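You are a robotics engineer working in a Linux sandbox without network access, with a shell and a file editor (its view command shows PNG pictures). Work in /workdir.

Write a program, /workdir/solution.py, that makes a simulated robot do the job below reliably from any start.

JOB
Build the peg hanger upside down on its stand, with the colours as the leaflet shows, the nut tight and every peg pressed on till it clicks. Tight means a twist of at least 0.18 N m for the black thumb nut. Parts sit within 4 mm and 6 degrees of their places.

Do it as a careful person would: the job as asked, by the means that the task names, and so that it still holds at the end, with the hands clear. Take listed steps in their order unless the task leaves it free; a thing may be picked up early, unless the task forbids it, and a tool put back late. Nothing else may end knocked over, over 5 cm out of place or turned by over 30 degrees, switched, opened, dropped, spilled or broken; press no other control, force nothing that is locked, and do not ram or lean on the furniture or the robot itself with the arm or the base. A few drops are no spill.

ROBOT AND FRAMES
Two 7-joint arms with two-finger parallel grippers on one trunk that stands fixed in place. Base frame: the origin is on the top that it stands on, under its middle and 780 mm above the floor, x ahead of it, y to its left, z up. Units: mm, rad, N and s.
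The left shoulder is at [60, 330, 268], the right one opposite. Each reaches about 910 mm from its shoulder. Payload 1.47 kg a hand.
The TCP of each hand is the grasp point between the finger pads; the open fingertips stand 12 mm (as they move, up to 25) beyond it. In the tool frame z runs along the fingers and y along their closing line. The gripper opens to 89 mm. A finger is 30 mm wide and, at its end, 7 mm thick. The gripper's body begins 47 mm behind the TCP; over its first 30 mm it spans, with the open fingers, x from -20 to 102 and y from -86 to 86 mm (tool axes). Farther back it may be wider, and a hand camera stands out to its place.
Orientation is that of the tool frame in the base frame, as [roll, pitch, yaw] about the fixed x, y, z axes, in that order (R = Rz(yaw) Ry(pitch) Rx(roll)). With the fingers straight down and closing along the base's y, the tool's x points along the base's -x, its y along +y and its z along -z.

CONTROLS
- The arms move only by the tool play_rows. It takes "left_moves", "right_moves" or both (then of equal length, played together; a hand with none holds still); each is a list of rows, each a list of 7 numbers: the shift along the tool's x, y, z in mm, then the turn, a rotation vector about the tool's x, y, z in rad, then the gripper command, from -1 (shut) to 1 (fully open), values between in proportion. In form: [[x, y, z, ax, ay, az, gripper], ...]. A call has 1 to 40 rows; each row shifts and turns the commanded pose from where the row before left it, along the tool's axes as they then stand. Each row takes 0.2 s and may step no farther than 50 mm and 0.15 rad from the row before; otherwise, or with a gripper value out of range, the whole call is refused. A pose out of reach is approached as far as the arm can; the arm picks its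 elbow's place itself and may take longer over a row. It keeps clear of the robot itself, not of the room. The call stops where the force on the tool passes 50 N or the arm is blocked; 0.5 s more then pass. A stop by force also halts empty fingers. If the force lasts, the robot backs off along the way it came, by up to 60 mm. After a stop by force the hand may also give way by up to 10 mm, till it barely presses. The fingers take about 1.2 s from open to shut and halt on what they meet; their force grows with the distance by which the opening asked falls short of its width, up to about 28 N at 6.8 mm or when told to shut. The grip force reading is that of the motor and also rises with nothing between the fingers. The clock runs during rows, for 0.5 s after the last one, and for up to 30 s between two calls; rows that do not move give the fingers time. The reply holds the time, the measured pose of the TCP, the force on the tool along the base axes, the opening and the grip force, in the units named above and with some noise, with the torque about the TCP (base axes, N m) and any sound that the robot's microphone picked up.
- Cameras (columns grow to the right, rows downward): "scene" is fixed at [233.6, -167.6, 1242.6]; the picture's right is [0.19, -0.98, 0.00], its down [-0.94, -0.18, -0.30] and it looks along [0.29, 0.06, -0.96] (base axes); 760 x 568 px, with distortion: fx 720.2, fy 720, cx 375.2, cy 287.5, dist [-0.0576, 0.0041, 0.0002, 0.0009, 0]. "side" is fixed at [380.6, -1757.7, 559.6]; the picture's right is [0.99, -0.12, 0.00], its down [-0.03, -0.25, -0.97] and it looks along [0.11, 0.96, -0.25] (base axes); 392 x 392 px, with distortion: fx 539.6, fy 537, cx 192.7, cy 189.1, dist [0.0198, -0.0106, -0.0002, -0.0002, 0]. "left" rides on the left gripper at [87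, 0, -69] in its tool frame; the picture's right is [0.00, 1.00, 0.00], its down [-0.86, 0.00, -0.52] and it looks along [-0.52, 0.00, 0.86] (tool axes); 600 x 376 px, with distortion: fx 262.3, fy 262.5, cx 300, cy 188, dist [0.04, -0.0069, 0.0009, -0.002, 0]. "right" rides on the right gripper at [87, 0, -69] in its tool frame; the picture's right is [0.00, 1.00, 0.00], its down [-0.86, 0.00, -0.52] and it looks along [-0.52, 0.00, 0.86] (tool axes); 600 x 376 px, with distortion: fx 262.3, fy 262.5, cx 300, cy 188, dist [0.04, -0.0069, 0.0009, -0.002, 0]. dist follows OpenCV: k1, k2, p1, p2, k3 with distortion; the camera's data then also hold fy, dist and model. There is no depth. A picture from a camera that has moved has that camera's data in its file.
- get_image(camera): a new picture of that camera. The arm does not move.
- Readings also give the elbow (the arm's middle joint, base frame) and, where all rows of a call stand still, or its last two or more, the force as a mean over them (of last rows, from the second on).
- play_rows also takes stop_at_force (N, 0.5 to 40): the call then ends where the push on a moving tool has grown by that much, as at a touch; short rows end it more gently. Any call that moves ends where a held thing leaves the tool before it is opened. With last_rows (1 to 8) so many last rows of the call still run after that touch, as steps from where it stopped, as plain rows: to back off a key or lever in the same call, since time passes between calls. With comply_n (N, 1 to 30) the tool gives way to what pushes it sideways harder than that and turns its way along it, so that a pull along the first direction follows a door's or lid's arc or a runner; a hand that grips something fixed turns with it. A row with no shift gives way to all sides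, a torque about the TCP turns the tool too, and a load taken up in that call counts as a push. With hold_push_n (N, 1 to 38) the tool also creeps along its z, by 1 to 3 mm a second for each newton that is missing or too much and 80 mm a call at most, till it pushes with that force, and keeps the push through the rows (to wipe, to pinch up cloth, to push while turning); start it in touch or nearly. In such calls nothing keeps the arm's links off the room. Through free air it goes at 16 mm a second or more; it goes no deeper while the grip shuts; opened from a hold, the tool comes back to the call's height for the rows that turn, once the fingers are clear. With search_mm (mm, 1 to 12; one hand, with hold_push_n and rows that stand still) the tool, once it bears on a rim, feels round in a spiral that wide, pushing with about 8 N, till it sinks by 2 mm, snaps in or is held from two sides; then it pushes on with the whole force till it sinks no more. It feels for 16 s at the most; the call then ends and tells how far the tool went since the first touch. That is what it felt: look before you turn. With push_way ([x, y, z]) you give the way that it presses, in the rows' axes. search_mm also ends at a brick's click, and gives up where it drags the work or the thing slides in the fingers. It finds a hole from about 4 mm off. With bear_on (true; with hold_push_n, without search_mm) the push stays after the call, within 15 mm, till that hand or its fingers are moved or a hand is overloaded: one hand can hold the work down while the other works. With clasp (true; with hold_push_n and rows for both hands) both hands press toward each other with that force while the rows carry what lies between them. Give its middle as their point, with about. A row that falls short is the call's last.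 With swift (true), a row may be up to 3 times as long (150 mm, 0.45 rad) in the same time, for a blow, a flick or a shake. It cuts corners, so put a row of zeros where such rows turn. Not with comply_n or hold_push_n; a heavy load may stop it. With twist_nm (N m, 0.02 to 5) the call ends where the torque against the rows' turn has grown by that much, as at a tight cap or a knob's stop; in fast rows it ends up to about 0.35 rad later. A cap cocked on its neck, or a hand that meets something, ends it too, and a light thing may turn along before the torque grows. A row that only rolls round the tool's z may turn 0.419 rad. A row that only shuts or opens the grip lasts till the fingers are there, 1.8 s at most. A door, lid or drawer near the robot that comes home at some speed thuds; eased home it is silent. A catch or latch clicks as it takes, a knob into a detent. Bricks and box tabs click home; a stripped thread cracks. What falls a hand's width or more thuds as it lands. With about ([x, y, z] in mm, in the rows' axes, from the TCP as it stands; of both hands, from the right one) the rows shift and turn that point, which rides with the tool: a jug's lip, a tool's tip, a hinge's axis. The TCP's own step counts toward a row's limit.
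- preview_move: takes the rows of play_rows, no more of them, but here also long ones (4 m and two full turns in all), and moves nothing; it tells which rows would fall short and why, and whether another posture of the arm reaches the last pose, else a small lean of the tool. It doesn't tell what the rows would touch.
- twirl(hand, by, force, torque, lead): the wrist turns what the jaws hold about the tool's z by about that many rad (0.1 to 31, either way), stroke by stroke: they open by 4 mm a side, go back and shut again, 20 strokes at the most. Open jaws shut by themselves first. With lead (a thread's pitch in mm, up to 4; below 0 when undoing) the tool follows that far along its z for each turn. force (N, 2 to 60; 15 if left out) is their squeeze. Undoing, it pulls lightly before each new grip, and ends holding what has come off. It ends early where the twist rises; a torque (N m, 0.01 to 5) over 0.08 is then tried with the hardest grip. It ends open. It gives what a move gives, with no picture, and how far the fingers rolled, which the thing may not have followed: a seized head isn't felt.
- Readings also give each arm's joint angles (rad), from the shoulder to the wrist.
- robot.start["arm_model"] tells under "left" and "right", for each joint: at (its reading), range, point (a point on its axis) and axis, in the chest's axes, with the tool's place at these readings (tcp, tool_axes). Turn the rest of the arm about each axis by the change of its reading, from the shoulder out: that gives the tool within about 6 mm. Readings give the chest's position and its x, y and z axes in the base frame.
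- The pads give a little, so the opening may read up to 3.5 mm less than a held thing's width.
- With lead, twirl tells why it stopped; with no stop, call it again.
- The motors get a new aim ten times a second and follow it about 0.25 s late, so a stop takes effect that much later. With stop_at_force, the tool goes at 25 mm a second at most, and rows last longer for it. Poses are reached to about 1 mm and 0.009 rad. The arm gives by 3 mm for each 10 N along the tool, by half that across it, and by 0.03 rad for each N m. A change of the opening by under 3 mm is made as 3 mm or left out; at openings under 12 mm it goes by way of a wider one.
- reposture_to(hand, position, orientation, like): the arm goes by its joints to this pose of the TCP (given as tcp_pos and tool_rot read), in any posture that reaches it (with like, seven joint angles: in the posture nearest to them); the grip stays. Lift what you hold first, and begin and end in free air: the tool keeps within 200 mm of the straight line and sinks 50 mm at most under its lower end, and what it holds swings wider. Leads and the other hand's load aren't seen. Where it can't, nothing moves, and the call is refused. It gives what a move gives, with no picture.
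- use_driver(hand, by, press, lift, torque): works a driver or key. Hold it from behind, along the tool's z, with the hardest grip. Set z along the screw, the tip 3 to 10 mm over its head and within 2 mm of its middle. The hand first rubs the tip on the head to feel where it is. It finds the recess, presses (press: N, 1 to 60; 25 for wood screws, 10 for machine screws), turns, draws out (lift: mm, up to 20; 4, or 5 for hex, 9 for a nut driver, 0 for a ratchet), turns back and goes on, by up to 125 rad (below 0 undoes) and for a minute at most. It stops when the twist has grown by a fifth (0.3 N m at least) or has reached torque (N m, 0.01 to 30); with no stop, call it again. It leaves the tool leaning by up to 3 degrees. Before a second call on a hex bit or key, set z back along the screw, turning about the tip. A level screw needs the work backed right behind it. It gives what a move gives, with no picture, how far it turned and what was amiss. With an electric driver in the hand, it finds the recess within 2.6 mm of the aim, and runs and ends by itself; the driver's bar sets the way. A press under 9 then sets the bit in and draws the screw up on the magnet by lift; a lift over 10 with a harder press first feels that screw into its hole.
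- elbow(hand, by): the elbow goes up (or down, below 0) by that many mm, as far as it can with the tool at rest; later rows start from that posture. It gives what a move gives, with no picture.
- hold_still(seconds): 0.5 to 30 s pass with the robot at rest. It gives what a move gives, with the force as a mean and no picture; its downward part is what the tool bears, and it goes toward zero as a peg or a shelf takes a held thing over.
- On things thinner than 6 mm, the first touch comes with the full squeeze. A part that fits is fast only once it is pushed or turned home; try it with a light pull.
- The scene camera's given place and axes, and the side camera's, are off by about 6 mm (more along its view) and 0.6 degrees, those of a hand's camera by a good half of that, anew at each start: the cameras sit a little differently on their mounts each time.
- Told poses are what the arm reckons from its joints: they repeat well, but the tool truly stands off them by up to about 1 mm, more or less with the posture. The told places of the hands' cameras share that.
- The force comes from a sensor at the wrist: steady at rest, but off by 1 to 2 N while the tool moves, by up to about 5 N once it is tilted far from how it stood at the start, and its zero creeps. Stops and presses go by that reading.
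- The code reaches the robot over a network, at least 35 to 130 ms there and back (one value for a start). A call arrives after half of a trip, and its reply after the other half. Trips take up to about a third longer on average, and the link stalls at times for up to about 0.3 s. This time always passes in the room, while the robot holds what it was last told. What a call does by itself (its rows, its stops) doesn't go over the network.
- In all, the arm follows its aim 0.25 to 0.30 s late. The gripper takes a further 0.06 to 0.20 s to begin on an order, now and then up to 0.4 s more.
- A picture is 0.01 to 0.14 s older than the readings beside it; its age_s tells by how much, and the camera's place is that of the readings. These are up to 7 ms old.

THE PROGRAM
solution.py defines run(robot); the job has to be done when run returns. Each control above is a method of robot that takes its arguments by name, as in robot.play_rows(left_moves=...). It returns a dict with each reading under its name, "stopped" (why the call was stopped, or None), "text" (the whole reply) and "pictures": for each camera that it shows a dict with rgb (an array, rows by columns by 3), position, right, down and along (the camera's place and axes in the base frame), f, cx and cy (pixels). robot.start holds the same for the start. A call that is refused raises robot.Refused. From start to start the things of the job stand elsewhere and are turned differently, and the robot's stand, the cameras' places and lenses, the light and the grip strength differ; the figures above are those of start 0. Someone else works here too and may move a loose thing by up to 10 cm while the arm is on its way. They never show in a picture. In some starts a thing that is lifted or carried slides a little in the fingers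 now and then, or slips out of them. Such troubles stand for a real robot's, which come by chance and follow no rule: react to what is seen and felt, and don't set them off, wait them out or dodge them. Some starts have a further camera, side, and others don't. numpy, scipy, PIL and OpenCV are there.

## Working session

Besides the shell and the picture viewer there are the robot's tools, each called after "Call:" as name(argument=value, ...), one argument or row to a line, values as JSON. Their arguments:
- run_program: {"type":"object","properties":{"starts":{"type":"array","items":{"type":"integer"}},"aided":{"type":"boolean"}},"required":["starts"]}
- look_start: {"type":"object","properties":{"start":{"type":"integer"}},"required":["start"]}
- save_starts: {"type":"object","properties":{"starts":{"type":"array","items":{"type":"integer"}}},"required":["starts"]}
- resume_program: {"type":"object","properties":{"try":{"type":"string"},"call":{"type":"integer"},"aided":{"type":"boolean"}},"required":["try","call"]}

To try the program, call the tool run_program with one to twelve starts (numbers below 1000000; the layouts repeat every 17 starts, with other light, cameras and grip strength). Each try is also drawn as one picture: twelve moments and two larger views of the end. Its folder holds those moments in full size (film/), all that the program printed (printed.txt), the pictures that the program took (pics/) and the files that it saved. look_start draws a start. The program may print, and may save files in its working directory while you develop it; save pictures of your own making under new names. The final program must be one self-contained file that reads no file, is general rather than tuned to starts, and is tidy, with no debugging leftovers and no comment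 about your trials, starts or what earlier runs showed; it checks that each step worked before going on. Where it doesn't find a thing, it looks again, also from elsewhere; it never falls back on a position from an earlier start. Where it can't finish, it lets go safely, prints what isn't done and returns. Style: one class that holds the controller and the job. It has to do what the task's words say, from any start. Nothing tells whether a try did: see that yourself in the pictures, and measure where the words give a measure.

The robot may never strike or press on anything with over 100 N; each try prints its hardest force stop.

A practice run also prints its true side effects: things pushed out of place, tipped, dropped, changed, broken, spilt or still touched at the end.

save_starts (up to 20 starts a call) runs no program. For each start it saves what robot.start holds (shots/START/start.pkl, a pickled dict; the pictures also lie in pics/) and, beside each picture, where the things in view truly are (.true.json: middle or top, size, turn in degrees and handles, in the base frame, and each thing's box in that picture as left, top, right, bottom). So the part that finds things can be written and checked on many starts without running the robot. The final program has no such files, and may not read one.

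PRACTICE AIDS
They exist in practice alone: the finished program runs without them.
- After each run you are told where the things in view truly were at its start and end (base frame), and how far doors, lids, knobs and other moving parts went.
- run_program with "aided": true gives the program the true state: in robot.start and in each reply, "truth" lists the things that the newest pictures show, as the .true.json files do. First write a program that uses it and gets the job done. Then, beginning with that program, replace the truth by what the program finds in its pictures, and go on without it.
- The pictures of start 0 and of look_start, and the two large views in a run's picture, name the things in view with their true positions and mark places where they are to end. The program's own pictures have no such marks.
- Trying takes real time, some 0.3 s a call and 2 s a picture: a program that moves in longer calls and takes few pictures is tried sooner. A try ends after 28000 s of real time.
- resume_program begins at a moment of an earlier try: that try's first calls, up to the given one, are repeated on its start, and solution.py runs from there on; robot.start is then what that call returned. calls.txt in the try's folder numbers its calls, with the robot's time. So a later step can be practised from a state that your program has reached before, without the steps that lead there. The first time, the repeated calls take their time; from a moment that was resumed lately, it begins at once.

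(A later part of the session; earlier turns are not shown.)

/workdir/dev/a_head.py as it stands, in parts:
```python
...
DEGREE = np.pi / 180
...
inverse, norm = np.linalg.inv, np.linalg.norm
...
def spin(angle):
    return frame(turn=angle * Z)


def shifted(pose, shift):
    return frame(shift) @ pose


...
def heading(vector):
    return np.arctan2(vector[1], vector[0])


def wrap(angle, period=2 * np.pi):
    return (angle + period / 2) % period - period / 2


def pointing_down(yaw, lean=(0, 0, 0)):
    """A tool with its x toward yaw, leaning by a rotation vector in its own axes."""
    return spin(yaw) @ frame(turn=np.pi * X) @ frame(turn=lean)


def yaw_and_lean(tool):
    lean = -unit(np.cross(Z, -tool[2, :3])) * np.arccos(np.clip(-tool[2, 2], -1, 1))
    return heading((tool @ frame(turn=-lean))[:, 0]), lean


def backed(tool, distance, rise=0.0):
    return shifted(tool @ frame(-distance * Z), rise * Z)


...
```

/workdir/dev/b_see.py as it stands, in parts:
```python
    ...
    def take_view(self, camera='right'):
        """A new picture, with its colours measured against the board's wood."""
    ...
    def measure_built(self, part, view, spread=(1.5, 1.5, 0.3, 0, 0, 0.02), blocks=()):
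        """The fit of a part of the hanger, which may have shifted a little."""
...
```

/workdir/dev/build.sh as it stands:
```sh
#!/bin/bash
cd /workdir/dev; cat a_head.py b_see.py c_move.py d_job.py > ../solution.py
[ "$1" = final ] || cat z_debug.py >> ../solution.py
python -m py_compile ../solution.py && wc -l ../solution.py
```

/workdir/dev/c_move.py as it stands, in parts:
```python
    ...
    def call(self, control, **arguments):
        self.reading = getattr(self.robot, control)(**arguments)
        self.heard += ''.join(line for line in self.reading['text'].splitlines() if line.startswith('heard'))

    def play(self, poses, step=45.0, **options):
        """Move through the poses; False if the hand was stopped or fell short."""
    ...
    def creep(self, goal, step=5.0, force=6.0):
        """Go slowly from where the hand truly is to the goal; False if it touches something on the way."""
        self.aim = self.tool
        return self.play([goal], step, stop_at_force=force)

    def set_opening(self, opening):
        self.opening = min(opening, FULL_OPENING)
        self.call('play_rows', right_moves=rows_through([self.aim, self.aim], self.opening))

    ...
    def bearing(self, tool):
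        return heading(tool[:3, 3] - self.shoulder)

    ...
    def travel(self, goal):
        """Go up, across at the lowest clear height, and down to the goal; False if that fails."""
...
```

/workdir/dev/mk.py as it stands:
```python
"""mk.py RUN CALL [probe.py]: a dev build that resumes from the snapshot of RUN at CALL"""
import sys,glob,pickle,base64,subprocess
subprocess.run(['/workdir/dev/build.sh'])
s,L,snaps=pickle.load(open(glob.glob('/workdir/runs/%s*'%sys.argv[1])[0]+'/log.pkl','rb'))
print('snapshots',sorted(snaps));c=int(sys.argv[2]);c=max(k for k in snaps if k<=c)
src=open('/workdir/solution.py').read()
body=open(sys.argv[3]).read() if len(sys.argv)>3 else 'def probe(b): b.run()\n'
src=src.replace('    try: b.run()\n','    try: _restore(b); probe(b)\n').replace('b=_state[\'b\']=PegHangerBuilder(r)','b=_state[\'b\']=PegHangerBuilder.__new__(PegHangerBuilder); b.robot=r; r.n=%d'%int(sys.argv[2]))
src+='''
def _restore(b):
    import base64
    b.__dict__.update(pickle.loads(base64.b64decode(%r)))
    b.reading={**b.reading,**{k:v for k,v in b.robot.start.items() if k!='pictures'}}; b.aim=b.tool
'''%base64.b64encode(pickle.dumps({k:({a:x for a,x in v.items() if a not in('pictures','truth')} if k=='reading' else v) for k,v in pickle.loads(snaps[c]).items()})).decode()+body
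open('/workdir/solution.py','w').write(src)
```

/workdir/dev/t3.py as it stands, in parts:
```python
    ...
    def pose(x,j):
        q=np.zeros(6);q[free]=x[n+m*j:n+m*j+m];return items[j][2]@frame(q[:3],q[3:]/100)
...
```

Call:
resume_program(
  try="013_start8",
  call=28,
)

```text
start 8: the program ran to its end; ended at 90 s after 43 calls; force stops 0; side effects: none; picture: runs/015_start8/film.png
truly, at the start (base frame, mm): grey hanger arm middle [242.0, -230.0, 19.0], turned -146.0 degrees; grey hanger arm middle [331.0, -377.0, 19.0], turned 123.0 degrees; grey hanger arm middle [411.0, -144.0, 19.0], turned -26.0 degrees; grey hanger arm middle [362.0, -255.0, 19.0], turned 45.0 degrees; green clamp disc middle [433.0, -328.0, 13.0], turned -90.0 degrees; black thumb nut middle [490.0, -210.0, 16.0], turned -79.0 degrees; yellow swivel peg middle [689.0, 32.0, 39.0], turned 45.0 degrees; yellow swivel peg middle [732.0, 74.0, 39.0], turned 45.0 degrees; yellow swivel peg middle [774.0, 117.0, 39.0], turned 45.0 degrees; yellow swivel peg middle [640.0, 82.0, 39.0], turned 45.0 degrees; blue swivel peg middle [682.0, 124.0, 39.0], turned 45.0 degrees; blue swivel peg middle [725.0, 166.0, 39.0], turned 44.0 degrees; blue swivel peg middle [590.0, 132.0, 39.0], turned 45.0 degrees; blue swivel peg middle [633.0, 174.0, 39.0], turned 45.0 degrees; red swivel peg middle [676.0, 216.0, 39.0], turned 45.0 degrees; spray nozzle middle [404.0, 641.0, 199.0], turned to 90.0 degrees (shut 0.0, open 90.0)
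truly, at the end (base frame, mm): grey hanger arm middle [242.0, -230.0, 19.0], turned -146.0 degrees; grey hanger arm middle [331.0, -377.0, 19.0], turned 123.0 degrees; grey hanger arm middle [411.0, -144.0, 19.0], turned -26.0 degrees; grey hanger arm middle [362.0, -255.0, 19.0], turned 45.0 degrees; green clamp disc middle [433.0, -328.0, 13.0], turned -90.0 degrees; black thumb nut middle [490.0, -210.0, 16.0], turned -79.0 degrees; yellow swivel peg middle [689.0, 32.0, 39.0], turned 45.0 degrees; yellow swivel peg middle [732.0, 74.0, 39.0], turned 45.0 degrees; yellow swivel peg middle [774.0, 117.0, 39.0], turned 45.0 degrees; yellow swivel peg middle [640.0, 82.0, 39.0], turned 45.0 degrees; blue swivel peg middle [682.0, 124.0, 39.0], turned 45.0 degrees; blue swivel peg middle [725.0, 166.0, 39.0], turned 44.0 degrees; blue swivel peg middle [590.0, 132.0, 39.0], turned 45.0 degrees; blue swivel peg middle [633.0, 174.0, 39.0], turned 45.0 degrees; red swivel peg middle [676.0, 216.0, 39.0], turned 45.0 degrees; green hanger hub middle [491.0, -37.0, 73.0], turned 46.0 degrees
truly, parts that move: spray nozzle turns from 0 (shut) to 90 (open) degrees: 90 at the start, 90 to 90 on the way, 90 at the end
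1 32.3 0.04 [-0.1  0.3  0. ] fit(P(490.3 -38.1 89.7 y87.7 t0.0) 0.90 n129)
1 30.6 0.05 [0.  0.4 0.4] 
1 28.7 0.07 [0.1 0.6 0.2] fit(P(490.5 -37.7 89.7 y87.6 t0.0) 0.95 n138)
1 27.4 0.07 [0.2 0.3 0.3] 
1 25.3 0.07 [-0.5  0.  -0.1] fit(P(490.5 -37.7 89.7 y87.4 t0.0) 0.94 n143)
1 23.5 0.1 [0.  0.5 0.1] 
1 21.9 0.11 [-0.4  0.2  0. ] fit(P(490.0 -37.7 89.7 y87.3 t0.0) 0.93 n145)
1 20.4 0.1 [-0.1  0.2  0.3] 
1 18.4 0.09 [-0.2 -0.1  0.3] fit(P(490.6 -37.6 89.7 y87.3 t0.0) 0.91 n145)
1 16.8 0.1 [0.1 0.1 0.2] 
1 15.3 0.07 [0.1 0.2 0.5] fit(P(490.2 -37.8 89.7 y88.0 t0.0) 0.92 n146)
1 13.2 0.08 [-0.2  0.3  0. ] 
-1 14.7 0.0 [-0.1  0.   0. ] fit(P(490.4 -37.6 89.7 y89.0 t0.0) 0.92 n143)
-1 16.5 0.0 [0.2 0.2 0. ] 
-1 18.2 -0.07 [-0.2  0.1  0.1] fit(P(490.5 -37.7 89.7 y91.5 t0.0) 0.91 n143)
-1 20.1 -0.05 [0.  0.5 0. ] 
-1 21.5 -0.04 [-0.4 -0.1  0.2] fit(P(490.4 -37.7 89.7 y91.3 t0.0) 0.91 n145)
-1 23.2 -0.02 [-0.2 -0.2  0.1] 
-1 25.1 -0.03 [ 0.   0.2 -0.1] fit(P(490.3 -37.5 89.7 y90.9 t0.0) 0.91 n141)
-1 26.8 -0.03 [ 0.   0.1 -0.1] 
-1 28.4 -0.04 [0.  0.4 0. ] fit(P(490.4 -37.6 89.7 y91.6 t0.0) 0.92 n140)
-1 30.1 -0.04 [-0.1  0.4  0.1] 
-1 32.1 -0.06 [-0.3  0.1  0. ] fit(P(490.3 -37.6 89.7 y91.5 t0.0) 0.92 n135)
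-1 33.5 -0.07 [-0.2  0.2  0. ] 
fit(P(490.5 -37.8 89.7 y90.9 t0.0) 0.91 n144)
calls 71 pics 13 time 89.4 cpu 3
```

```bash
cd /workdir/dev; cat > p_nut.py <<'E'
def probe(b):
    nut=b.built[5];arms=b.built[:4]
    for a in arms: a.pose=b.hub@spin(4*DEGREE)@inverse(b.hub)@a.pose
    def look():
        v=b.take_view()
        for a in arms: b.measure_built(a,v)
        return [round(float(wrap(heading(a.pose[:,0])/DEGREE+.3,90)),1) for a in arms],[t['yaw'] for t in b.robot.truth if 'nut' in t['name'] or 'hub' in t['name']]
    tool=shifted(pointing_down(b.bearing(b.hub)),nut.pose[:3,3]+(4+25)*Z)
    b.opening=42;b.travel(backed(tool,60));print(look());b.creep(backed(tool,10));b.creep(tool,2);b.set_opening(0);print(b.reading['right_wrist_torque'],b.force)
    for sign,n in ((1,24),(-1,7)):
        for i in range(n):
            b.call('play_rows',right_moves=[[0,0,0,0,0,sign*0.012,-1]]+[[0,0,0,0,0,0,-1]]*2)
            tz=b.reading['right_wrist_torque'][2]
            print(sign,'%.1f'%(yaw_and_lean(b.tool)[0]/DEGREE),tz,b.force,look() if i%2==0 or tz>.3 else '',b.heard)
            if tz*sign>0.3: break
    b.aim=b.tool;b.set_opening(42);b.play([backed(b.aim,55)],15);print(look())
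E
python mk.py 013 178 p_nut.py; grep -c . ../runs/013_start8/calls.txt; grep -n -A3 twirl ../runs/013_start8/calls.txt | tail -4
```

```text
1162 ../solution.py
snapshots [28, 48, 68, 88, 108, 128, 156, 178, 203]
212
182:182 473.7 s twirl
183-183 475.5 s play_rows
184-184 475.5 s get_image
185-185 475.6 s preview_move
```

```bash
cd /workdir/dev; ls; wc -l *.py; cat a_head.py
```

```text
a_head.py
a_head_v1.py
b_see.py
b_see_v1.py
ba.py
base.py
build.sh
c_move.py
cal_all.py
cams4.pkl
colours.pkl
core.py
crops.py
d_job.py
data.py
draw.py
fix.pkl
inhand.py
inpeg.py
kin.py
leaf.py
mk.py
mounts.pkl
o1.txt
o2.txt
off.py
p.sh
p_hub.py
p_nut.py
plan_test.py
rl.py
t1.py
t2.py
t3.py
tr.sh
util.py
v1.py
z_debug.py
   300 a_head.py
   241 a_head_v1.py
   352 b_see.py
   309 b_see_v1.py
    44 ba.py
    53 base.py
   190 c_move.py
    10 cal_all.py
   234 core.py
     9 crops.py
   245 d_job.py
     9 data.py
    13 draw.py
    19 inhand.py
    14 inpeg.py
    24 kin.py
    13 leaf.py
    15 mk.py
    33 off.py
    15 p_hub.py
    16 p_nut.py
    19 plan_test.py
    20 rl.py
    33 t1.py
    53 t2.py
    66 t3.py
    54 util.py
    12 v1.py
    75 z_debug.py
  2490 total
"""Builds the peg hanger upside down on its stand, with the right hand and its camera.

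Poses are 4 x 4 matrices in the base frame; lengths are in mm, angles in rad, forces in N.
Each part is a few convex shapes whose outlines are fitted to the edges in the pictures,
and a few boxes that keep the hand clear of it.
"""
import heapq
import itertools
from types import SimpleNamespace

import cv2
import numpy as np
from scipy.spatial.transform import Rotation

X, Y, Z = np.eye(3)
DEGREE = np.pi / 180
QUARTER = np.pi / 2
inverse, norm = np.linalg.inv, np.linalg.norm


def frame(position=(0, 0, 0), turn=(0, 0, 0)):
    """A pose from a position and a rotation vector."""
    pose = np.eye(4)
    pose[:3, :3] = cv2.Rodrigues(np.array(turn, float))[0]
    pose[:3, 3] = position
    return pose


def spin(angle):
    return frame(turn=angle * Z)


def shifted(pose, shift):
    return frame(shift) @ pose


def carry(pose, points):
    return np.asarray(points, float) @ pose[:3, :3].T + pose[:3, 3]


def turn_of(pose):
    return Rotation.from_matrix(pose[:3, :3]).as_rotvec()


def apart(first, second):
    return norm(first[:3, 3] - second[:3, 3])


def unit(vectors):
    return vectors / (norm(vectors, axis=-1, keepdims=True) + 1e-12)


def ramp(value, low, high):
    return np.clip((value - low) / (high - low), 0, 1)


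def heading(vector):
    return np.arctan2(vector[1], vector[0])


def wrap(angle, period=2 * np.pi):
    return (angle + period / 2) % period - period / 2


def pointing_down(yaw, lean=(0, 0, 0)):
    """A tool with its x toward yaw, leaning by a rotation vector in its own axes."""
    return spin(yaw) @ frame(turn=np.pi * X) @ frame(turn=lean)


def yaw_and_lean(tool):
    lean = -unit(np.cross(Z, -tool[2, :3])) * np.arccos(np.clip(-tool[2, 2], -1, 1))
    return heading((tool @ frame(turn=-lean))[:, 0]), lean


def backed(tool, distance, rise=0.0):
    return shifted(tool @ frame(-distance * Z), rise * Z)


def rows_through(poses, opening, step=45.0, turn_step=0.14):
    """Rows that lead in straight lines from the first pose through the others."""
    rows = []
    for start, end in zip(poses, poses[1:]):
        change = inverse(start) @ end
        count = int(max(apart(start, end) / step, norm(turn_of(change)) / turn_step)) + 1
        shift, turn = change[:3, 3] / count, turn_of(change) / count
        rows += [[*carry(frame(turn=-k * turn), shift), *turn, 2 * opening / FULL_OPENING - 1] for k in range(count)]
    return np.round(rows, 6).tolist()


def cheapest(options, *extras):
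    """The option with the least cost, and that cost; an extra cost is worked out only where it matters."""
    queue = sorted((option.cost, index, 0) for index, option in enumerate(options))
    while queue and queue[0][0] < np.inf:
        cost, index, stage = heapq.heappop(queue)
        if stage == len(extras):
            return options[index], cost
        heapq.heappush(queue, (cost + extras[stage](options[index]), index, stage + 1))
    return None, np.inf


def block(xs, ys, zs, yaw=0.0):
    """The corners of a box."""
    return carry(spin(yaw), list(itertools.product(xs, ys, zs)))


def drum(radius, zs, x=0.0, y=0.0):
    """Points on the rims of an upright cylinder."""
    angles = np.linspace(0, 2 * np.pi, 48, endpoint=False)
    return np.array([(x + radius * np.cos(a), y + radius * np.sin(a), z) for z in zs for a in angles])


def drum_blocks(radius, zs):
    return [block((-radius, radius), (-0.42 * radius, 0.42 * radius), zs, k * QUARTER / 2) for k in range(4)]


def solids(blocks):
    """Boxes as their centres, unit axes and half sizes."""
    corners = np.reshape(blocks, (-1, 8, 3))
    edges = corners[:, [4, 2, 1]] - corners[:, :1]
    return corners.mean(1), unit(edges), norm(edges, axis=2) / 2


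def gap(first, second):
    """A lower bound of the distance between two sets of boxes, below 0 where they overlap."""
    (centre_a, axes_a, half_a), (centre_b, axes_b, half_b) = solids(first), solids(second)
    near = norm(centre_a[:, None] - centre_b, axis=2) - norm(half_a, axis=1)[:, None] - norm(half_b, axis=1)
    a, b = np.nonzero(near < 50)
    crossed = np.cross(axes_a[a, :, None], axes_b[b, None]).reshape(-1, 9, 3)
    ways = np.concatenate([axes_a[a], axes_b[b], unit(crossed + 1e-6 * axes_a[a, :1])], axis=1)
    spans = np.concatenate([axes_a[a] * half_a[a, :, None], axes_b[b] * half_b[b, :, None]], axis=1)
    between = abs(ways @ (centre_b[b] - centre_a[a])[..., None])[..., 0]
    return (between - abs(ways @ spans.transpose(0, 2, 1)).sum(2)).max(1).min(initial=50.0)


def hidden(eye, points, blocks, margin=1.5):
    """Which points lie behind one of the boxes, seen from the eye."""
    result, rays = np.zeros(len(points), bool), (points - eye).T
    for centre, axes, half in zip(*solids(blocks)):
        start, way = (axes @ (eye - centre))[:, None], axes @ rays + 1e-9
        first, second = ((side * (half[:, None] + margin) - start) / way for side in (-1, 1))
        enter, leave = np.minimum(first, second).max(0), np.maximum(first, second).min(0)
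        result |= (enter < leave) & (enter < 1) & (leave > 0)
    return result


def fingertip(opening):
    """How far the fingers stand beyond the TCP."""
    return np.interp(opening, (0, 14, 26, 40, 60, 66, 89), (24.3, 25.2, 25.0, 24.2, 21.2, 19.5, 12.2))


def finger_blocks(opening, tip=None):
    tip, inner = tip or fingertip(opening), opening / 2
    knuckle = np.interp(opening, (0, 26, 40, 66, 89), (50, 61, 67, 76, 83))
    back = np.interp(opening, (0, 26, 40, 66, 89), (38, 43, 48, 56, 66))
    root = fingertip(opening)
    return [block(xs, (side * inner, side * outer), zs) for side in (-1, 1) for xs, outer, zs in (
        ((-15, 15), inner + 7, (root - 11, tip)),
        ((-15, 15), inner + 13, (root - 38, tip - 11)),
        ((-15, 15), inner + 18, (-80, tip - 36)),
        ((-9, 9), (inner + 22 + knuckle) / 2, (-80, root - 48)),
        ((-9, 9), knuckle, (-120, 12 - back)))]


def greyness(red, blue, far, near):
    return ramp(np.hypot(red + 0.17, blue - 0.33), far, near)


def share_of_peak(values):
    return values / (values.max(1, keepdims=True) + 0.03)


# How much a pixel belongs to a colour, from its log ratios red/green and blue/green and its
# log brightness, each taken against the board's wood. The last three compare along a line.
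COLOURS = {
    'wood': lambda r, b, v: ramp(np.hypot(r, 0.7 * b), 0.16, 0.07),
    'green': lambda r, b, v: ramp(-r - 0.7 * np.maximum(b, 0), 0.1, 0.5),
    'yellow': lambda r, b, v: ramp(-b, 0.1, 0.5),
    'blue': lambda r, b, v: ramp(b, 0.42, 0.65),
    'red': lambda r, b, v: ramp(r, 0.4, 0.7),
    'brown': lambda r, b, v: ramp(4 * r - 0.6 * v, 0.1, 1.0),
    'pale': lambda r, b, v: ramp(v + np.minimum(r, 0), -0.4, 0.3),
    'paper': lambda r, b, v: ramp(np.hypot(r + 0.12, b - 0.23), 0.2, 0.07) * ramp(v, -0.6, -0.2),
    'grey': lambda r, b, v: greyness(r, b, 0.34, 0.06),
    'plain grey': lambda r, b, v: greyness(r, b, 0.18, 0.07) * ramp(v, -0.9, -0.55),
    'black': lambda r, b, v: np.maximum(greyness(r, b, 0.2, 0.04), ramp(v, -0.8, -1.4)),
    'lit grey': lambda r, b, v: share_of_peak(greyness(r, b, 0.34, 0.06) * np.exp(v)),
    'light': lambda r, b, v: ramp(v - v.max(1, keepdims=True), -0.5, 0),
    'dark': lambda r, b, v: ramp(v - v.min(1, keepdims=True), 0.7, 0),
}

# The hand's body, its rear box, the camera with its strut, and the wrist, in the tool frame.
HAND = [block((-23, 31), (-51, 51), (-150, -45)), block((-58, 0), (-21, 21), (-150, -80)),
        block((72, 110), (-14, 14), (-150, -62)), block((0, 80), (-14, 14), (-150, -88)),
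        block((-45, 45), (-45, 45), (-300, -120))]
# The arm's span to its wrist; the wrist lies this far behind the TCP and this far aside.
ARM_SPAN, WRIST_BEHIND, WRIST_ASIDE = 632, 247, 76
FULL_OPENING, HOVER, PRESS_LIMIT, NUT_TORQUE = 89, 65, 39, 0.26
# Where a part is tried on its seat, one try after the other.
NUDGES = np.array([(0, 0, 0), (0, 0, 0), (1, 0, 0), (-1, 0, 0), (0, 1, 0), (0, -1, 0), (2, 0, 0), (-2, 0, 0)])
PITCHES = np.radians([0, 10, -10, 20, -20, 28, -30, 34, 40, 46, 55])
# How much wider than the part the fingers open, how much higher they stay, and what that costs.
FINGER_SETTINGS = ((14, 0, 0), (7, 0, 8), (7, 3, 16), (7, 5, 24))

# The stand's frame lies in the middle of the hub's plate, with its x along the board.
STAND_HEIGHT, BOARD_THICKNESS = 80, 9
BOARD_X, BOARD_Y = (-370, 370), (-180, 140)
STAND = [block((-40, 40), (-40, 40), (-STAND_HEIGHT, -8))] + [
    block((108, 128), (-14, 14), (-STAND_HEIGHT, 0), (k + 0.5) * QUARTER) for k in range(4)]
STAND_OUTLINES = [(shape, 'brown') for shape in STAND] + [
    (drum(2.4, (-5, -2), 35.8 * np.cos(a), 35.8 * np.sin(a)), 'pale')
    for a in np.radians([22.5, -22.5, 90, -90, 157.5, -157.5])]

GROUND = [block(BOARD_X, BOARD_Y, (-30, 0)), block((-900, 900), (-900, 900), (-60, -BOARD_THICKNESS))]

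# Camera places over the board: x, y, height, and the tool's yaw and pitch in degrees.
HIGH_VIEWS = [(-200, -40, 320, 0, 10), (-40, -60, 320, 0, 10), (200, -20, 300, 0, 25), (-110, 20, 310, 90, 15),
              (60, -90, 310, -90, 15), (-330, -60, 320, -150, 0)]
HUB_VIEWS = [(-70, -20, 205, -150, 0), (0, -70, 205, -90, 0), (10, -50, 205, 0, 0), (-30, 0, 240, 0, 30),
             (-10, 70, 205, 90, 0)]
SEARCH_VIEWS = [(-280, -100, 260, 0, 20), (-270, 50, 260, 0, 20), (0, -140, 260, 0, 25), (0, 70, 290, 0, 25),
                (270, -100, 250, 0, 35), (250, 60, 250, 0, 35), (-400, -60, 260, -90, 10), (-170, -190, 260, -90, 10)]

# The hub's frame has its x toward a pin. Heights are those of a part's underside over the plate.
PIN_RADIUS, ARM_HOLE, ARM_STUDS = 21, -59, (-5, 53)
DISC_HEIGHT, NUT_HEIGHT, THREAD_START, STEM_HEIGHT, STUD_HEIGHT, THREAD_PITCH = 12, 20, 28, 35, 8, 1.25
ARM_SEATS = [spin(k * QUARTER) @ frame((PIN_RADIUS - ARM_HOLE) * X) for k in range(4)]
HUB = drum_blocks(32, (-8, 5)) + [block((-4, 4), (-4, 4), (0, STEM_HEIGHT + STUD_HEIGHT))]
HUB_RIM = [(drum(32, (-8, 0)), 'green')]
HUB_OUTLINES = HUB_RIM + [(block((18.5, 29.8), (8 * side, 10 * side), (4.2, 4.21), k * QUARTER), 'light')
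                          for k in range(4) for side in (-1, 1)]

# The leaflet's frame lies in the middle of its foot, with its y up the sheet.
LEAFLET_WIDTH, LEAFLET_LENGTH, LEAFLET_SLOPE = 420, 297, 58.4 * DEGREE
SHEET = block((-LEAFLET_WIDTH / 2, LEAFLET_WIDTH / 2), (0, LEAFLET_LENGTH), (-3, 0))
LEAFLET_PROP = carry(frame(turn=-LEAFLET_SLOPE * X), block((-210, 210), (165, 260), (0, 260)))

# A part's frame lies in the middle of its underside. It is looked for by its colour at the given
# heights, in a footprint of half length, half width and corner radius. A handle is a point, the
# closing line, the width there and a cost. Entry is how high over its seat it may first touch.
PEG_COLOURS = ('red', 'yellow', 'blue')
PEG_SHAPE = np.vstack([drum(5.3, (0,))] + [block((-half, half), (-6, 6), (z,))
                                           for half, z in ((7.5, 12), (6.5, 50), (3, 60))])
DIAMETERS = [spin(k * 15 * DEGREE)[:3, 0] for k in range(12)]
PARTS = {
    'arm': SimpleNamespace(
        height=12, entry=9, colour='plain grey', heights=(10,), footprint=(67.5, 7, 0),
        handles=[((x, 0, 6), Y, 14, abs(x + 15) / 2) for x in (-50, -38, -26, -15, -4, 8, 20, 35, 50)],
        blocks=[block((-67.5, 67.5), (-7, 7), (0, 12))]
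        + [block((x - 2.3, x + 2.3), (-2.3, 2.3), (12, 20)) for x in ARM_STUDS],
        rough=[(block((-67.5, 67.5), (-7, 7), (0, 12)), 'grey')],
        fine=[(block((-67.05, 67.05), (-6.55, 6.55), (12, 12.01)), 'lit grey'), (drum(3, (12,), ARM_HOLE), 'dark')]
        + [(drum(2.2, (12, 18), x), 'dark') for x in ARM_STUDS]),
    'disc': SimpleNamespace(
        height=8, entry=STEM_HEIGHT + STUD_HEIGHT - DISC_HEIGHT, colour='green', heights=(6,),
        footprint=(28, 28, 28), handles=[(4 * Z, line, 55, 0) for line in DIAMETERS], blocks=drum_blocks(28, (0, 8)),
        rough=[(drum(27.8, (0, 8)), 'green')], fine=[(drum(27.8, (0, 8)), 'green'), (drum(5.2, (8,)), None)]),
    'nut': SimpleNamespace(
        height=13, entry=STEM_HEIGHT + STUD_HEIGHT - THREAD_START, colour='black', heights=(8,),
        footprint=(14, 14, 14), handles=[(6.5 * Z, line, 28, 0) for line in DIAMETERS], blocks=drum_blocks(14, (0, 13)),
        rough=[(drum(14, (0, 13)), 'black')], fine=[(drum(14, (0, 13)), 'black'), (drum(4.2, (13,)), 'dark')]),
    **{colour: SimpleNamespace(
        height=60, entry=STUD_HEIGHT, colour=colour, heights=(12, 30, 48), footprint=(7, 7, 7),
        handles=[(46 * Z, Y, 12, 0), (42 * Z, X, 14, 60)], blocks=[block((-7.5, 7.5), (-6.5, 6.5), (0, 60))],
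        rough=[(PEG_SHAPE, colour)], fine=[(PEG_SHAPE, colour)]) for colour in PEG_COLOURS},
}


class PegHangerBuilder:
    def __init__(self, robot):
        self.robot, self.reading = robot, robot.start
        self.aim, self.opening = self.tool, self.width
        self.shoulder = np.add(robot.start['arm_model']['right']['point'][0], robot.start['chest position'])
        self.camera_in_tool = inverse(self.tool) @ self.told_pose(robot.start['pictures']['right'])
        self.mount_error = np.eye(4)
        self.wood = {}
        self.stand = self.hub = self.leaflet = self.held = None
        self.loose, self.built, self.failed_grasps = [], [], []
        self.needed = {name: {'arm': len(ARM_SEATS)}.get(name, 1) for name in PARTS}
        self.heard = ''

    def pose_of(self, hand):
        turn = Rotation.from_euler('xyz', self.reading[f'{hand}_tool_rot']).as_rotvec()
        return frame(self.reading[f'{hand}_tcp_pos'], turn)

    @property
    def tool(self):
        return self.pose_of('right')

    @property
    def width(self):
        return self.reading['right_grip_width']

    @property
    def force(self):
        return np.array(self.reading['right_ft_force'], float)

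    @property
    def board(self):
        return self.stand @ frame(-STAND_HEIGHT * Z)
```

```bash
cd /workdir/dev; cat b_see.py
```

```text
    # Pictures

    @staticmethod
    def told_pose(picture):
        pose = frame(picture['position'])
        left, _, right = np.linalg.svd(np.array([picture[axis] for axis in ('right', 'down', 'along')]).T)
        pose[:3, :3] = left @ right
        return pose

    def take_view(self, camera='right'):
        """A new picture, with its colours measured against the board's wood."""
        picture = self.robot.get_image(camera=camera)['pictures'][camera]
        rgb = np.asarray(picture['rgb'], np.float32)
        red, green, blue = cv2.split(np.log(cv2.GaussianBlur(rgb, (0, 0), 0.7) + 8))
        tone = cv2.merge([red - green, blue - green, green])
        if camera not in self.wood:
            wood, pixels = np.float32([0.16, -0.3, 5.0]), tone[::4, ::4].reshape(-1, 3)
            for radius in (0.15, 0.1, 0.06, 0.06):
                near = (norm(pixels[:, :2] - wood[:2], axis=1) < radius) & (pixels[:, 2] > 4.3)
                wood = np.median(pixels[near], axis=0) if near.any() else wood
            self.wood[camera] = wood
        pose, riding = self.told_pose(picture), camera == 'right'
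        tool = pose @ inverse(self.camera_in_tool)
        return SimpleNamespace(
            pose=pose, riding=riding, tool=tool, rgb=rgb, tone=tone - self.wood[camera],
            focus=np.array([picture['f'], picture.get('fy', picture['f'])]),
            centre=np.array([picture['cx'], picture['cy']]), lens=picture.get('dist', (0, 0, 0, 0)),
            fingers=list(carry(tool, finger_blocks(self.width))) if riding else [])

    def camera(self, view, mount_error=None):
        if not view.riding:
            return view.pose
        return view.pose @ (self.mount_error if mount_error is None else mount_error)

    def project(self, view, points, mount_error=None):
        camera = self.camera(view, mount_error)
        local = (points - camera[:3, 3]) @ camera[:3, :3]
        x, y = np.moveaxis(local[..., :2] / np.maximum(local[..., 2:], 1.0), -1, 0)
        k1, k2, p1, p2 = view.lens[:4]
        square = np.minimum(x * x + y * y, 3.0)
        gain = 1 + k1 * square + k2 * square ** 2 + 2 * p1 * y + 2 * p2 * x
        return np.stack([x * gain + p2 * square, y * gain + p1 * square], -1) * view.focus + view.centre

    @staticmethod
    def sample(image, pixels):
        columns, rows = np.moveaxis(np.clip(pixels, -10, 5000).astype(np.float32), -1, 0)
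        return cv2.remap(image, columns, rows, cv2.INTER_LINEAR, borderMode=cv2.BORDER_REPLICATE)

    def in_sight(self, view, points, blocks=()):
        pixels = self.project(view, points)
        seen = ((pixels > 4) & (pixels < np.array(view.rgb.shape[1::-1]) - 5)).all(1)
        seen[seen] = ~hidden(self.camera(view)[:3, 3], points[seen], view.fingers + list(blocks))
        return seen

    def paint(self, views, points, colour, blocks=()):
        """How much each point of a grid shows the colour, and whether any view sees it."""
        total, weights = np.zeros((2,) + points.shape[:2], np.float32)
        for view in views:
            seen = self.in_sight(view, points.reshape(-1, 3), blocks).reshape(points.shape[:2])
            weight = seen * (300 / norm(points - view.pose[:3, 3], axis=2)) ** 3
            total += weight * COLOURS[colour](*cv2.split(self.sample(view.tone, self.project(view, points))))
            weights += weight
        return total / (weights + 1e-9), weights > 0

    def search(self, views, plane, xs, ys, colour, footprint, heights=(0,), yaws=(0,), blocks=(), step=2.0):
        """Places on a plane where the colour fills the footprint but not its surroundings, best first."""
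        x, y = np.meshgrid(np.arange(*xs, step), np.arange(*ys, step))
        layers = [self.paint(views, carry(plane, np.dstack([x, y, np.full_like(x, z)])), colour, blocks)
                  for z in heights]
        seen = np.any([layer[1] for layer in layers], axis=0).astype(np.float32)
        shown = np.min([np.where(layer[1], layer[0], 1) for layer in layers], axis=0) * seen
        length, width, radius = footprint
        span = np.arange(-((length + 6 * step) // step), (length + 6 * step) // step + 1) * step
        offsets = np.dstack(np.meshgrid(span, span))
        scores = []
        for yaw in yaws:
            beyond = abs(offsets @ spin(yaw)[:2, :2]) - (length - radius, width - radius)
            distance = norm(np.maximum(beyond, 0), axis=2) + np.minimum(beyond.max(2), 0) - radius
            (inside, inside_seen), (around, around_seen) = (
                [cv2.filter2D(image, -1, np.float32(mask / mask.sum()), borderType=cv2.BORDER_CONSTANT)
                 for image in (shown, seen)]
                for mask in (distance < -step / 2, (distance > 2 * step) & (distance < 5 * step)))
            scores.append(inside / np.maximum(inside_seen, 0.7) - around / np.maximum(around_seen, 0.3))
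        best, yaw_index = np.max(scores, axis=0), np.argmax(scores, axis=0)
        places = []
        while len(places) < 12 and best.max() > 0.25:
            at = np.unravel_index(best.argmax(), best.shape)
            place = frame((x[at], y[at], 0), yaws[yaw_index[at]] * Z)
            places.append(plane @ place)
            local = abs(carry(inverse(place), np.dstack([x, y, 0 * x])))
            best[(local[..., 0] < length + 8) & (local[..., 1] < width + 5)] = 0
        return places

    def outline(self, view, pose, shape, blocks):
        """The points in sight on a convex shape's outline, with their pixels and outward normals."""
        local = carry(inverse(self.camera(view)) @ pose, shape)
        if local[:, 2].min() < 15:
            return None
        flat = np.float32(local[:, :2] / local[:, 2:] * view.focus)
        ring = cv2.convexHull(flat, returnPoints=False)[:, 0]
        ring = np.append(ring, ring[0])
        along = np.append(0, np.cumsum(norm(np.diff(flat[ring], axis=0), axis=1)))
        stops = np.linspace(0, along[-1], int(np.clip(along[-1] / 3, 10, 160)), endpoint=False)
        before, points, after = (
            np.stack([np.interp((stops + shift) % along[-1], along, axis) for axis in shape[ring].T], 1)
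            for shift in (-1.5, 0, 1.5))
        first, pixels, last = (self.project(view, carry(pose, row)) for row in (before, points, after))
        keep = (unit(pixels - first) * unit(last - pixels)).sum(1) > 0.75
        keep &= self.in_sight(view, carry(pose, points), blocks)
        return (points[keep], pixels[keep], unit(last - first)[keep, ::-1] * (1, -1)) if keep.any() else None

    def edges(self, view, pixels, normals, colour, reach):
        """Where on each normal the edge of that colour lies, and how clear it is."""
        steps = np.arange(-reach - 3, reach + 3.1, 0.5)
        line = pixels[:, None] + normals[:, None] * steps[:, None]
        aside = (normals[:, ::-1] * (1, -1))[:, None]
        rgb, tone = (sum(self.sample(image, line + k * aside) for k in (-1, 0, 1)) / 3
                     for image in (view.rgb, view.tone))
        logs = np.log(rgb + 12)
        score = ramp(norm(logs[:, 4:-8] - logs[:, 8:-4], axis=2), 0.02, 0.8) ** 0.7
        if colour:
            share = COLOURS[colour](*cv2.split(tone))
            inner, outer = (share[:, :-12] + share[:, 3:-9]) / 2, (share[:, 9:-3] + share[:, 12:]) / 2
            score = 0.7 * (inner - outer) + 0.4 * score * inner * (inner > outer)
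        best = (score * (1 - 0.4 * (steps[6:-6] / reach) ** 2)).argmax(1)
        rows = np.arange(len(best))
        light = (rgb[rows[:, None], best[:, None] + np.arange(2, 11)] / 100) ** 2
        slope = np.einsum('nkc,nc->nk', np.diff(light, axis=1), light[:, -1] - light[:, 0])
        slope = np.maximum(slope - 0.4 * slope.max(1, keepdims=True), 0) + 1e-9
        offsets = steps[best + 6] + slope @ np.arange(-1.75, 2, 0.5) / slope.sum(1)
        return pixels + normals * offsets[:, None], ramp(score[rows, best], 0.12, 0.4)

    def align(self, views, outlines, pose, spread, reaches=(8, 5, 3, 2), blocks=(), calibrate=False):
        """Move a body until its outlines lie on the edges in the views.

        spread is how far each of its shifts and turns may be off, reaches how many pixels each round
        looks for edges. With calibrate, the error of the hand camera's mount is fitted as well.
        The result tells which share of the outlines was confirmed, in all and shape by shape.
        """
        edge_blur, mount_spread = 0.4, (6, 6, 6, 0.012, 0.012, 0.012) if calibrate else ()
        spread = np.concatenate([spread, mount_spread, [edge_blur]])
        state, fit = np.zeros(len(spread)), SimpleNamespace(pose=pose, support=0.0, count=0, shares={})

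        def poses(values):
            values = values * spread
            return pose @ frame(values[:3], values[3:6]), (
                frame(values[6:9], values[9:12]) if calibrate else self.mount_error)

        def misses(values):
            body, mount_error = poses(values)
            return edge_blur * values[-1] + np.concatenate([
                ((self.project(view, carry(body, points), mount_error) - found) * normals).sum(1)
                for view, points, found, normals in matches])

        for reach in reaches:
            matches, clarity, owners = [], [], []
            for view, (index, (shape, colour)) in itertools.product(views, enumerate(outlines)):
                line = self.outline(view, fit.pose, shape, blocks)
                if line:
                    points, pixels, normals = line
                    found, clear = self.edges(view, pixels, normals, colour, reach)
                    matches.append((view, points, found, normals))
                    clarity += list(clear)
                    owners += [index] * len(clear)
            if not matches:
                break
            miss, clarity, change = misses(state), np.array(clarity), np.zeros(len(state))
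            slopes = np.stack([misses(state + 1e-3 * step) - miss for step in np.eye(len(state))], 1) * 1e3
            for scale in np.geomspace(reach, max(0.2 * reach, 0.8), 6):
                weighted = slopes.T * 0.3 * clarity / (1 + ((miss + slopes @ change) / scale) ** 2) ** 2
                change = -np.linalg.solve(weighted @ slopes + np.eye(len(state)), weighted @ miss + state)
            state += change
            fit.pose, self.mount_error = poses(state)
            good = (abs(miss + slopes @ change) < 1.3) & (clarity > 0.3)
            fit.support, fit.count = good.mean(), good.sum()
            fit.shares = {index: good[np.equal(owners, index)].mean() for index in set(owners)}
        return fit

    # Finding things

    def fixed_blocks(self):
        """The stand, the leaflet and what is built so far."""
        blocks = list(carry(self.stand, STAND)) + list(carry(self.hub, HUB))
        if self.leaflet is not None:
            blocks += list(carry(self.leaflet, [SHEET, LEAFLET_PROP]))
        return blocks + self.blocks_of(self.built)

    @staticmethod
    def blocks_of(parts):
        return [corners for part in parts for corners in carry(part.pose, PARTS[part.name].blocks)]

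    def guess_stands(self, views):
        """Green discs of the hub's size with a wooden board round them, best first."""
        plate_level = frame((STAND_HEIGHT + BOARD_THICKNESS) * Z)
        x, y = np.meshgrid(np.arange(BOARD_X[0] - 35, BOARD_X[1] + 36, 10.0),
                           np.arange(BOARD_Y[0] - 35, BOARD_Y[1] + 36, 10.0))
        on_board = (x > BOARD_X[0]) & (x < BOARD_X[1]) & (y > BOARD_Y[0]) & (y < BOARD_Y[1])
        grid, guesses = np.dstack([x, y, np.full_like(x, -STAND_HEIGHT)]), []

        def board_score(pose):
            wood = self.paint(views, carry(pose, grid), 'wood')[0]
            return wood[on_board].mean() - wood[~on_board].mean()

        for place in self.search(views, plate_level, (100, 900), (-700, 700), 'green', (32, 32, 32), step=3.0)[:6]:
            for step, count in ((6 * DEGREE, 30), (DEGREE, 4)):
                place = max((place @ spin(k * step) for k in range(-count, count + 1)), key=board_score)
            guesses.append(place)
        return [place for place in sorted(guesses, key=board_score, reverse=True) if board_score(place) > 0.2]

    def calibrate(self, views):
        """Fit the stand's place and the camera's mount together; True if the stand is confirmed."""
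        rim = self.align(views, HUB_RIM, self.stand, (20, 20, 1, 0, 0, 0), (30, 15, 8, 3), calibrate=True)
        fit = self.align(views, STAND_OUTLINES, rim.pose, (20, 20, 2, 0, 0, 0.1), (14, 8, 5, 3, 2), calibrate=True)
        self.stand, self.hub = fit.pose, fit.pose @ frame(0.5 * Z, QUARTER / 2 * Z)
        return fit.support > 0.55 and self.measure_hub(views)

    def measure_hub(self, views, blocks=()):
        """The hub has some play in its stand, so it is measured anew by its rim and ribs."""
        blocks = self.blocks_of(self.built) + list(blocks)
        rim = self.align(views, HUB_RIM, self.hub, (1.5, 1.5, 0, 0, 0, 0), (5, 3), blocks)
        fit = self.align(views, HUB_OUTLINES, rim.pose, (1, 1, 0, 0, 0, 0.03), (3, 2, 2), blocks)
        if fit.support > 0.5 and fit.count > 25:
            self.hub = fit.pose
        return self.hub is fit.pose

    def find_leaflet(self, views):
        """Its foot is where paper meets the board; the sheet's outline gives the rest."""
        blocks, half = list(carry(self.stand, STAND)), LEAFLET_WIDTH / 2
        fits = []
        for place in self.search(views, self.board, (-450, 450), (20, 260), 'paper', (half, 30, 0),
                                 yaws=np.radians(np.arange(-20, 21, 2)), blocks=blocks, step=4.0)[:4]:
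            guess = place @ frame(-30 * Y, LEAFLET_SLOPE * X)
            fits.append(self.align(views, [(SHEET, 'paper')], guess, (20, 10, 10, 0.05, 0.02, 0.05),
                                   (25, 15, 8, 4, 3), blocks))
        best = max(fits, key=lambda fit: fit.count, default=None)
        if best and best.support > 0.4:
            self.leaflet = best.pose
        return self.leaflet is not None

    def read_leaflet(self, views):
        """The peg colours from the middle outward, by their spread in the picture of the finished hanger."""
        x, y = np.meshgrid(np.arange(-66, 66, 0.7), np.arange(12, 98, 0.7))
        points, blocks = carry(self.leaflet, np.dstack([x, y, 0 * x])), list(carry(self.stand, STAND))
        hues, votes = {'red': 0, 'yellow': -62, 'blue': 118}, []
        for view in views:
            seen = self.in_sight(view, points.reshape(-1, 3), blocks).reshape(x.shape)
            if seen.mean() < 0.7:
                continue
            tone = self.sample(view.tone, self.project(view, points))
            red, blue, _ = cv2.split(tone - np.median(tone[seen], axis=0))
            inked = seen & (np.hypot(red, blue) > 0.22)
            spreads = {}
            for colour, hue in hues.items():
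                match = inked & (abs(wrap(np.arctan2(blue, red) - hue * DEGREE)) < 22 * DEGREE)
                match = cv2.erode(np.uint8(match), np.ones((3, 3))) > 0
                if match.sum() > 10:
                    spreads[colour] = np.ptp(np.percentile(x[match], (3, 97)))
            if len(spreads) == len(hues) and np.diff(sorted(spreads.values())).min() > 15:
                votes.append(tuple(sorted(spreads, key=spreads.get)))
        return max(votes, key=votes.count, default=None)

    def ground_under(self, pose):
        """The height of the board or, beside it, of the table."""
        x, y, _ = carry(inverse(self.board), pose[:3, 3])
        on_board = BOARD_X[0] < x < BOARD_X[1] and BOARD_Y[0] < y < BOARD_Y[1]
        return self.board[2, 3] - (0 if on_board else BOARD_THICKNESS)

    def examine(self, name, guess, views, blocks):
        """The part near the guess, lying level or propped on an edge; None if it is not there."""
        model, fits = PARTS[name], []
        yaws, yaw_spread = {'arm': ((0, np.pi), 0.1), 'disc': ((0,), 0), 'nut': ((0,), 0)}.get(name, ((0,), 0.3))
        tip = (0.05, 0.2) if name == 'arm' else (0.2, 0.2)
        free = self.align(views, model.rough, guess, (6, 6, 6, *tip, yaw_spread), (10, 7, 5, 3), blocks)
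        if free.support < 0.4:
            return None
        level = frame((*free.pose[:2, 3], self.ground_under(free.pose)), heading(free.pose[:, 0]) * Z)
        for pose, spread, bonus in ((level, (3, 3, 0.7, 0, 0, yaw_spread), 0.06),
                                    (free.pose, (3, 3, 3, 0.2, 0.2, yaw_spread), 0)):
            for yaw in yaws:
                fit = self.align(views, model.fine, pose @ spin(yaw), spread, (5, 4, 3, 2, 2), blocks)
                fit.score = (fit.support + np.mean(list(fit.shares.values()) or [0])) / 2 + bonus
                fits.append(fit)
            best = max(fits, key=lambda fit: fit.score)
            if best.score > 1:
                break
        if best.score > 0.65 and best.count > 14:
            return SimpleNamespace(name=name, pose=best.pose, score=best.score)
        return None

    def find(self, name, views, near=None):
        """Note the loose parts of that name that the views show, and forget those that are gone."""
        model, found = PARTS[name], []
        blocks = self.fixed_blocks() + self.blocks_of(part for part in self.loose if part.name != name)
        xs, ys = np.add(BOARD_X, (-110, 110)), np.add(BOARD_Y, (-50, 110))
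        if near is not None:
            xs, ys = (value + np.array([-190, 190]) for value in carry(inverse(self.board), near[:3, 3])[:2])
        yaws = np.radians(np.arange(0, 180, 4)) if name == 'arm' else (0,)

        def showing(pose):
            close = sorted(views, key=lambda view: apart(view.pose, pose))
            return [view for view in close if self.in_sight(view, carry(pose, [10 * Z]), blocks)[0]][:4]

        guesses = self.search(views, self.board, xs, ys, model.colour, model.footprint, model.heights, yaws, blocks)
        parts = [self.examine(name, guess, showing(guess), blocks) for guess in guesses]
        for part in sorted(filter(None, parts), key=lambda part: -part.score):
            if not found or gap(self.blocks_of([part]), self.blocks_of(found)) > -4:
                found.append(part)
        self.loose = [part for part in self.loose if part.name != name or not showing(part.pose)] + found


    @staticmethod
    def misfit(name, first, second):
        """How far a part's corners lie apart in two poses."""
        corners = PARTS[name].blocks[0]
        return norm(carry(first, corners) - carry(second, corners), axis=1).max()

    def measure_grip(self, view):
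        """See how the held part lies in the fingers; it can only have slid between the pads."""
        part, pads = self.held, frame(15 * Z)
        in_pads = inverse(pads) @ part.grip
        outlines = [(carry(in_pads, shape), colour) for shape, colour in PARTS[part.name].fine]
        kept = self.align([view], outlines, view.tool @ pads, (0.3, 0.4, 0.3, 0.004, 0.004, 0.004), (3, 2, 2))
        slid = self.align([view], outlines, view.tool @ pads, (4, 0.4, 4, 0.004, 0.1, 0.004), (14, 9, 5, 3, 2))
        fit = slid if slid.support > kept.support + 0.1 else kept
        part.grip = inverse(view.tool) @ fit.pose @ in_pads
        return fit.support > 0.4

    def measure_built(self, part, view, spread=(1.5, 1.5, 0.3, 0, 0, 0.02), blocks=()):
        """The fit of a part of the hanger, which may have shifted a little."""
        blocks = list(blocks) + self.blocks_of(other for other in self.built if other is not part)
        blocks += list(carry(self.hub, HUB[-1:]))
        fit = self.align([view], PARTS[part.name].fine, part.pose, spread, (6, 4, 3, 2, 2), blocks)
        if fit.support > 0.5 and fit.count > 14:
            part.pose = fit.pose
        return part.pose is fit.pose

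    def measure_seat(self, seat, view):
        load = carry(view.tool @ self.held.grip, PARTS[self.held.name].blocks)
        return self.measure_built(seat.on, view, blocks=load) if seat.on else self.measure_hub([view], load)

    def measure_nut(self, nut):
        return self.measure_built(nut, self.take_view(), (1.5, 1.5, 1, 0, 0, 0))

    def sits(self, part, views):
        """Whether a part that was let go is seen on its seat."""
        place = part.pose = self.place_of(part.seat)
        seen = self.measure_built(part, views[0], (2, 2, 2, 0.01, 0.03, 0.03))
        height = abs(carry(inverse(place) @ part.pose, PARTS[part.name].blocks[0]) - PARTS[part.name].blocks[0])[:, 2].max()
        if not seen or height > 3.5 or apart(place, part.pose) > 4:
            return False
        part.pose = place
        return self.measure_built(part, views[0], (2, 2, 0.3, 0, 0, 0.03))
```

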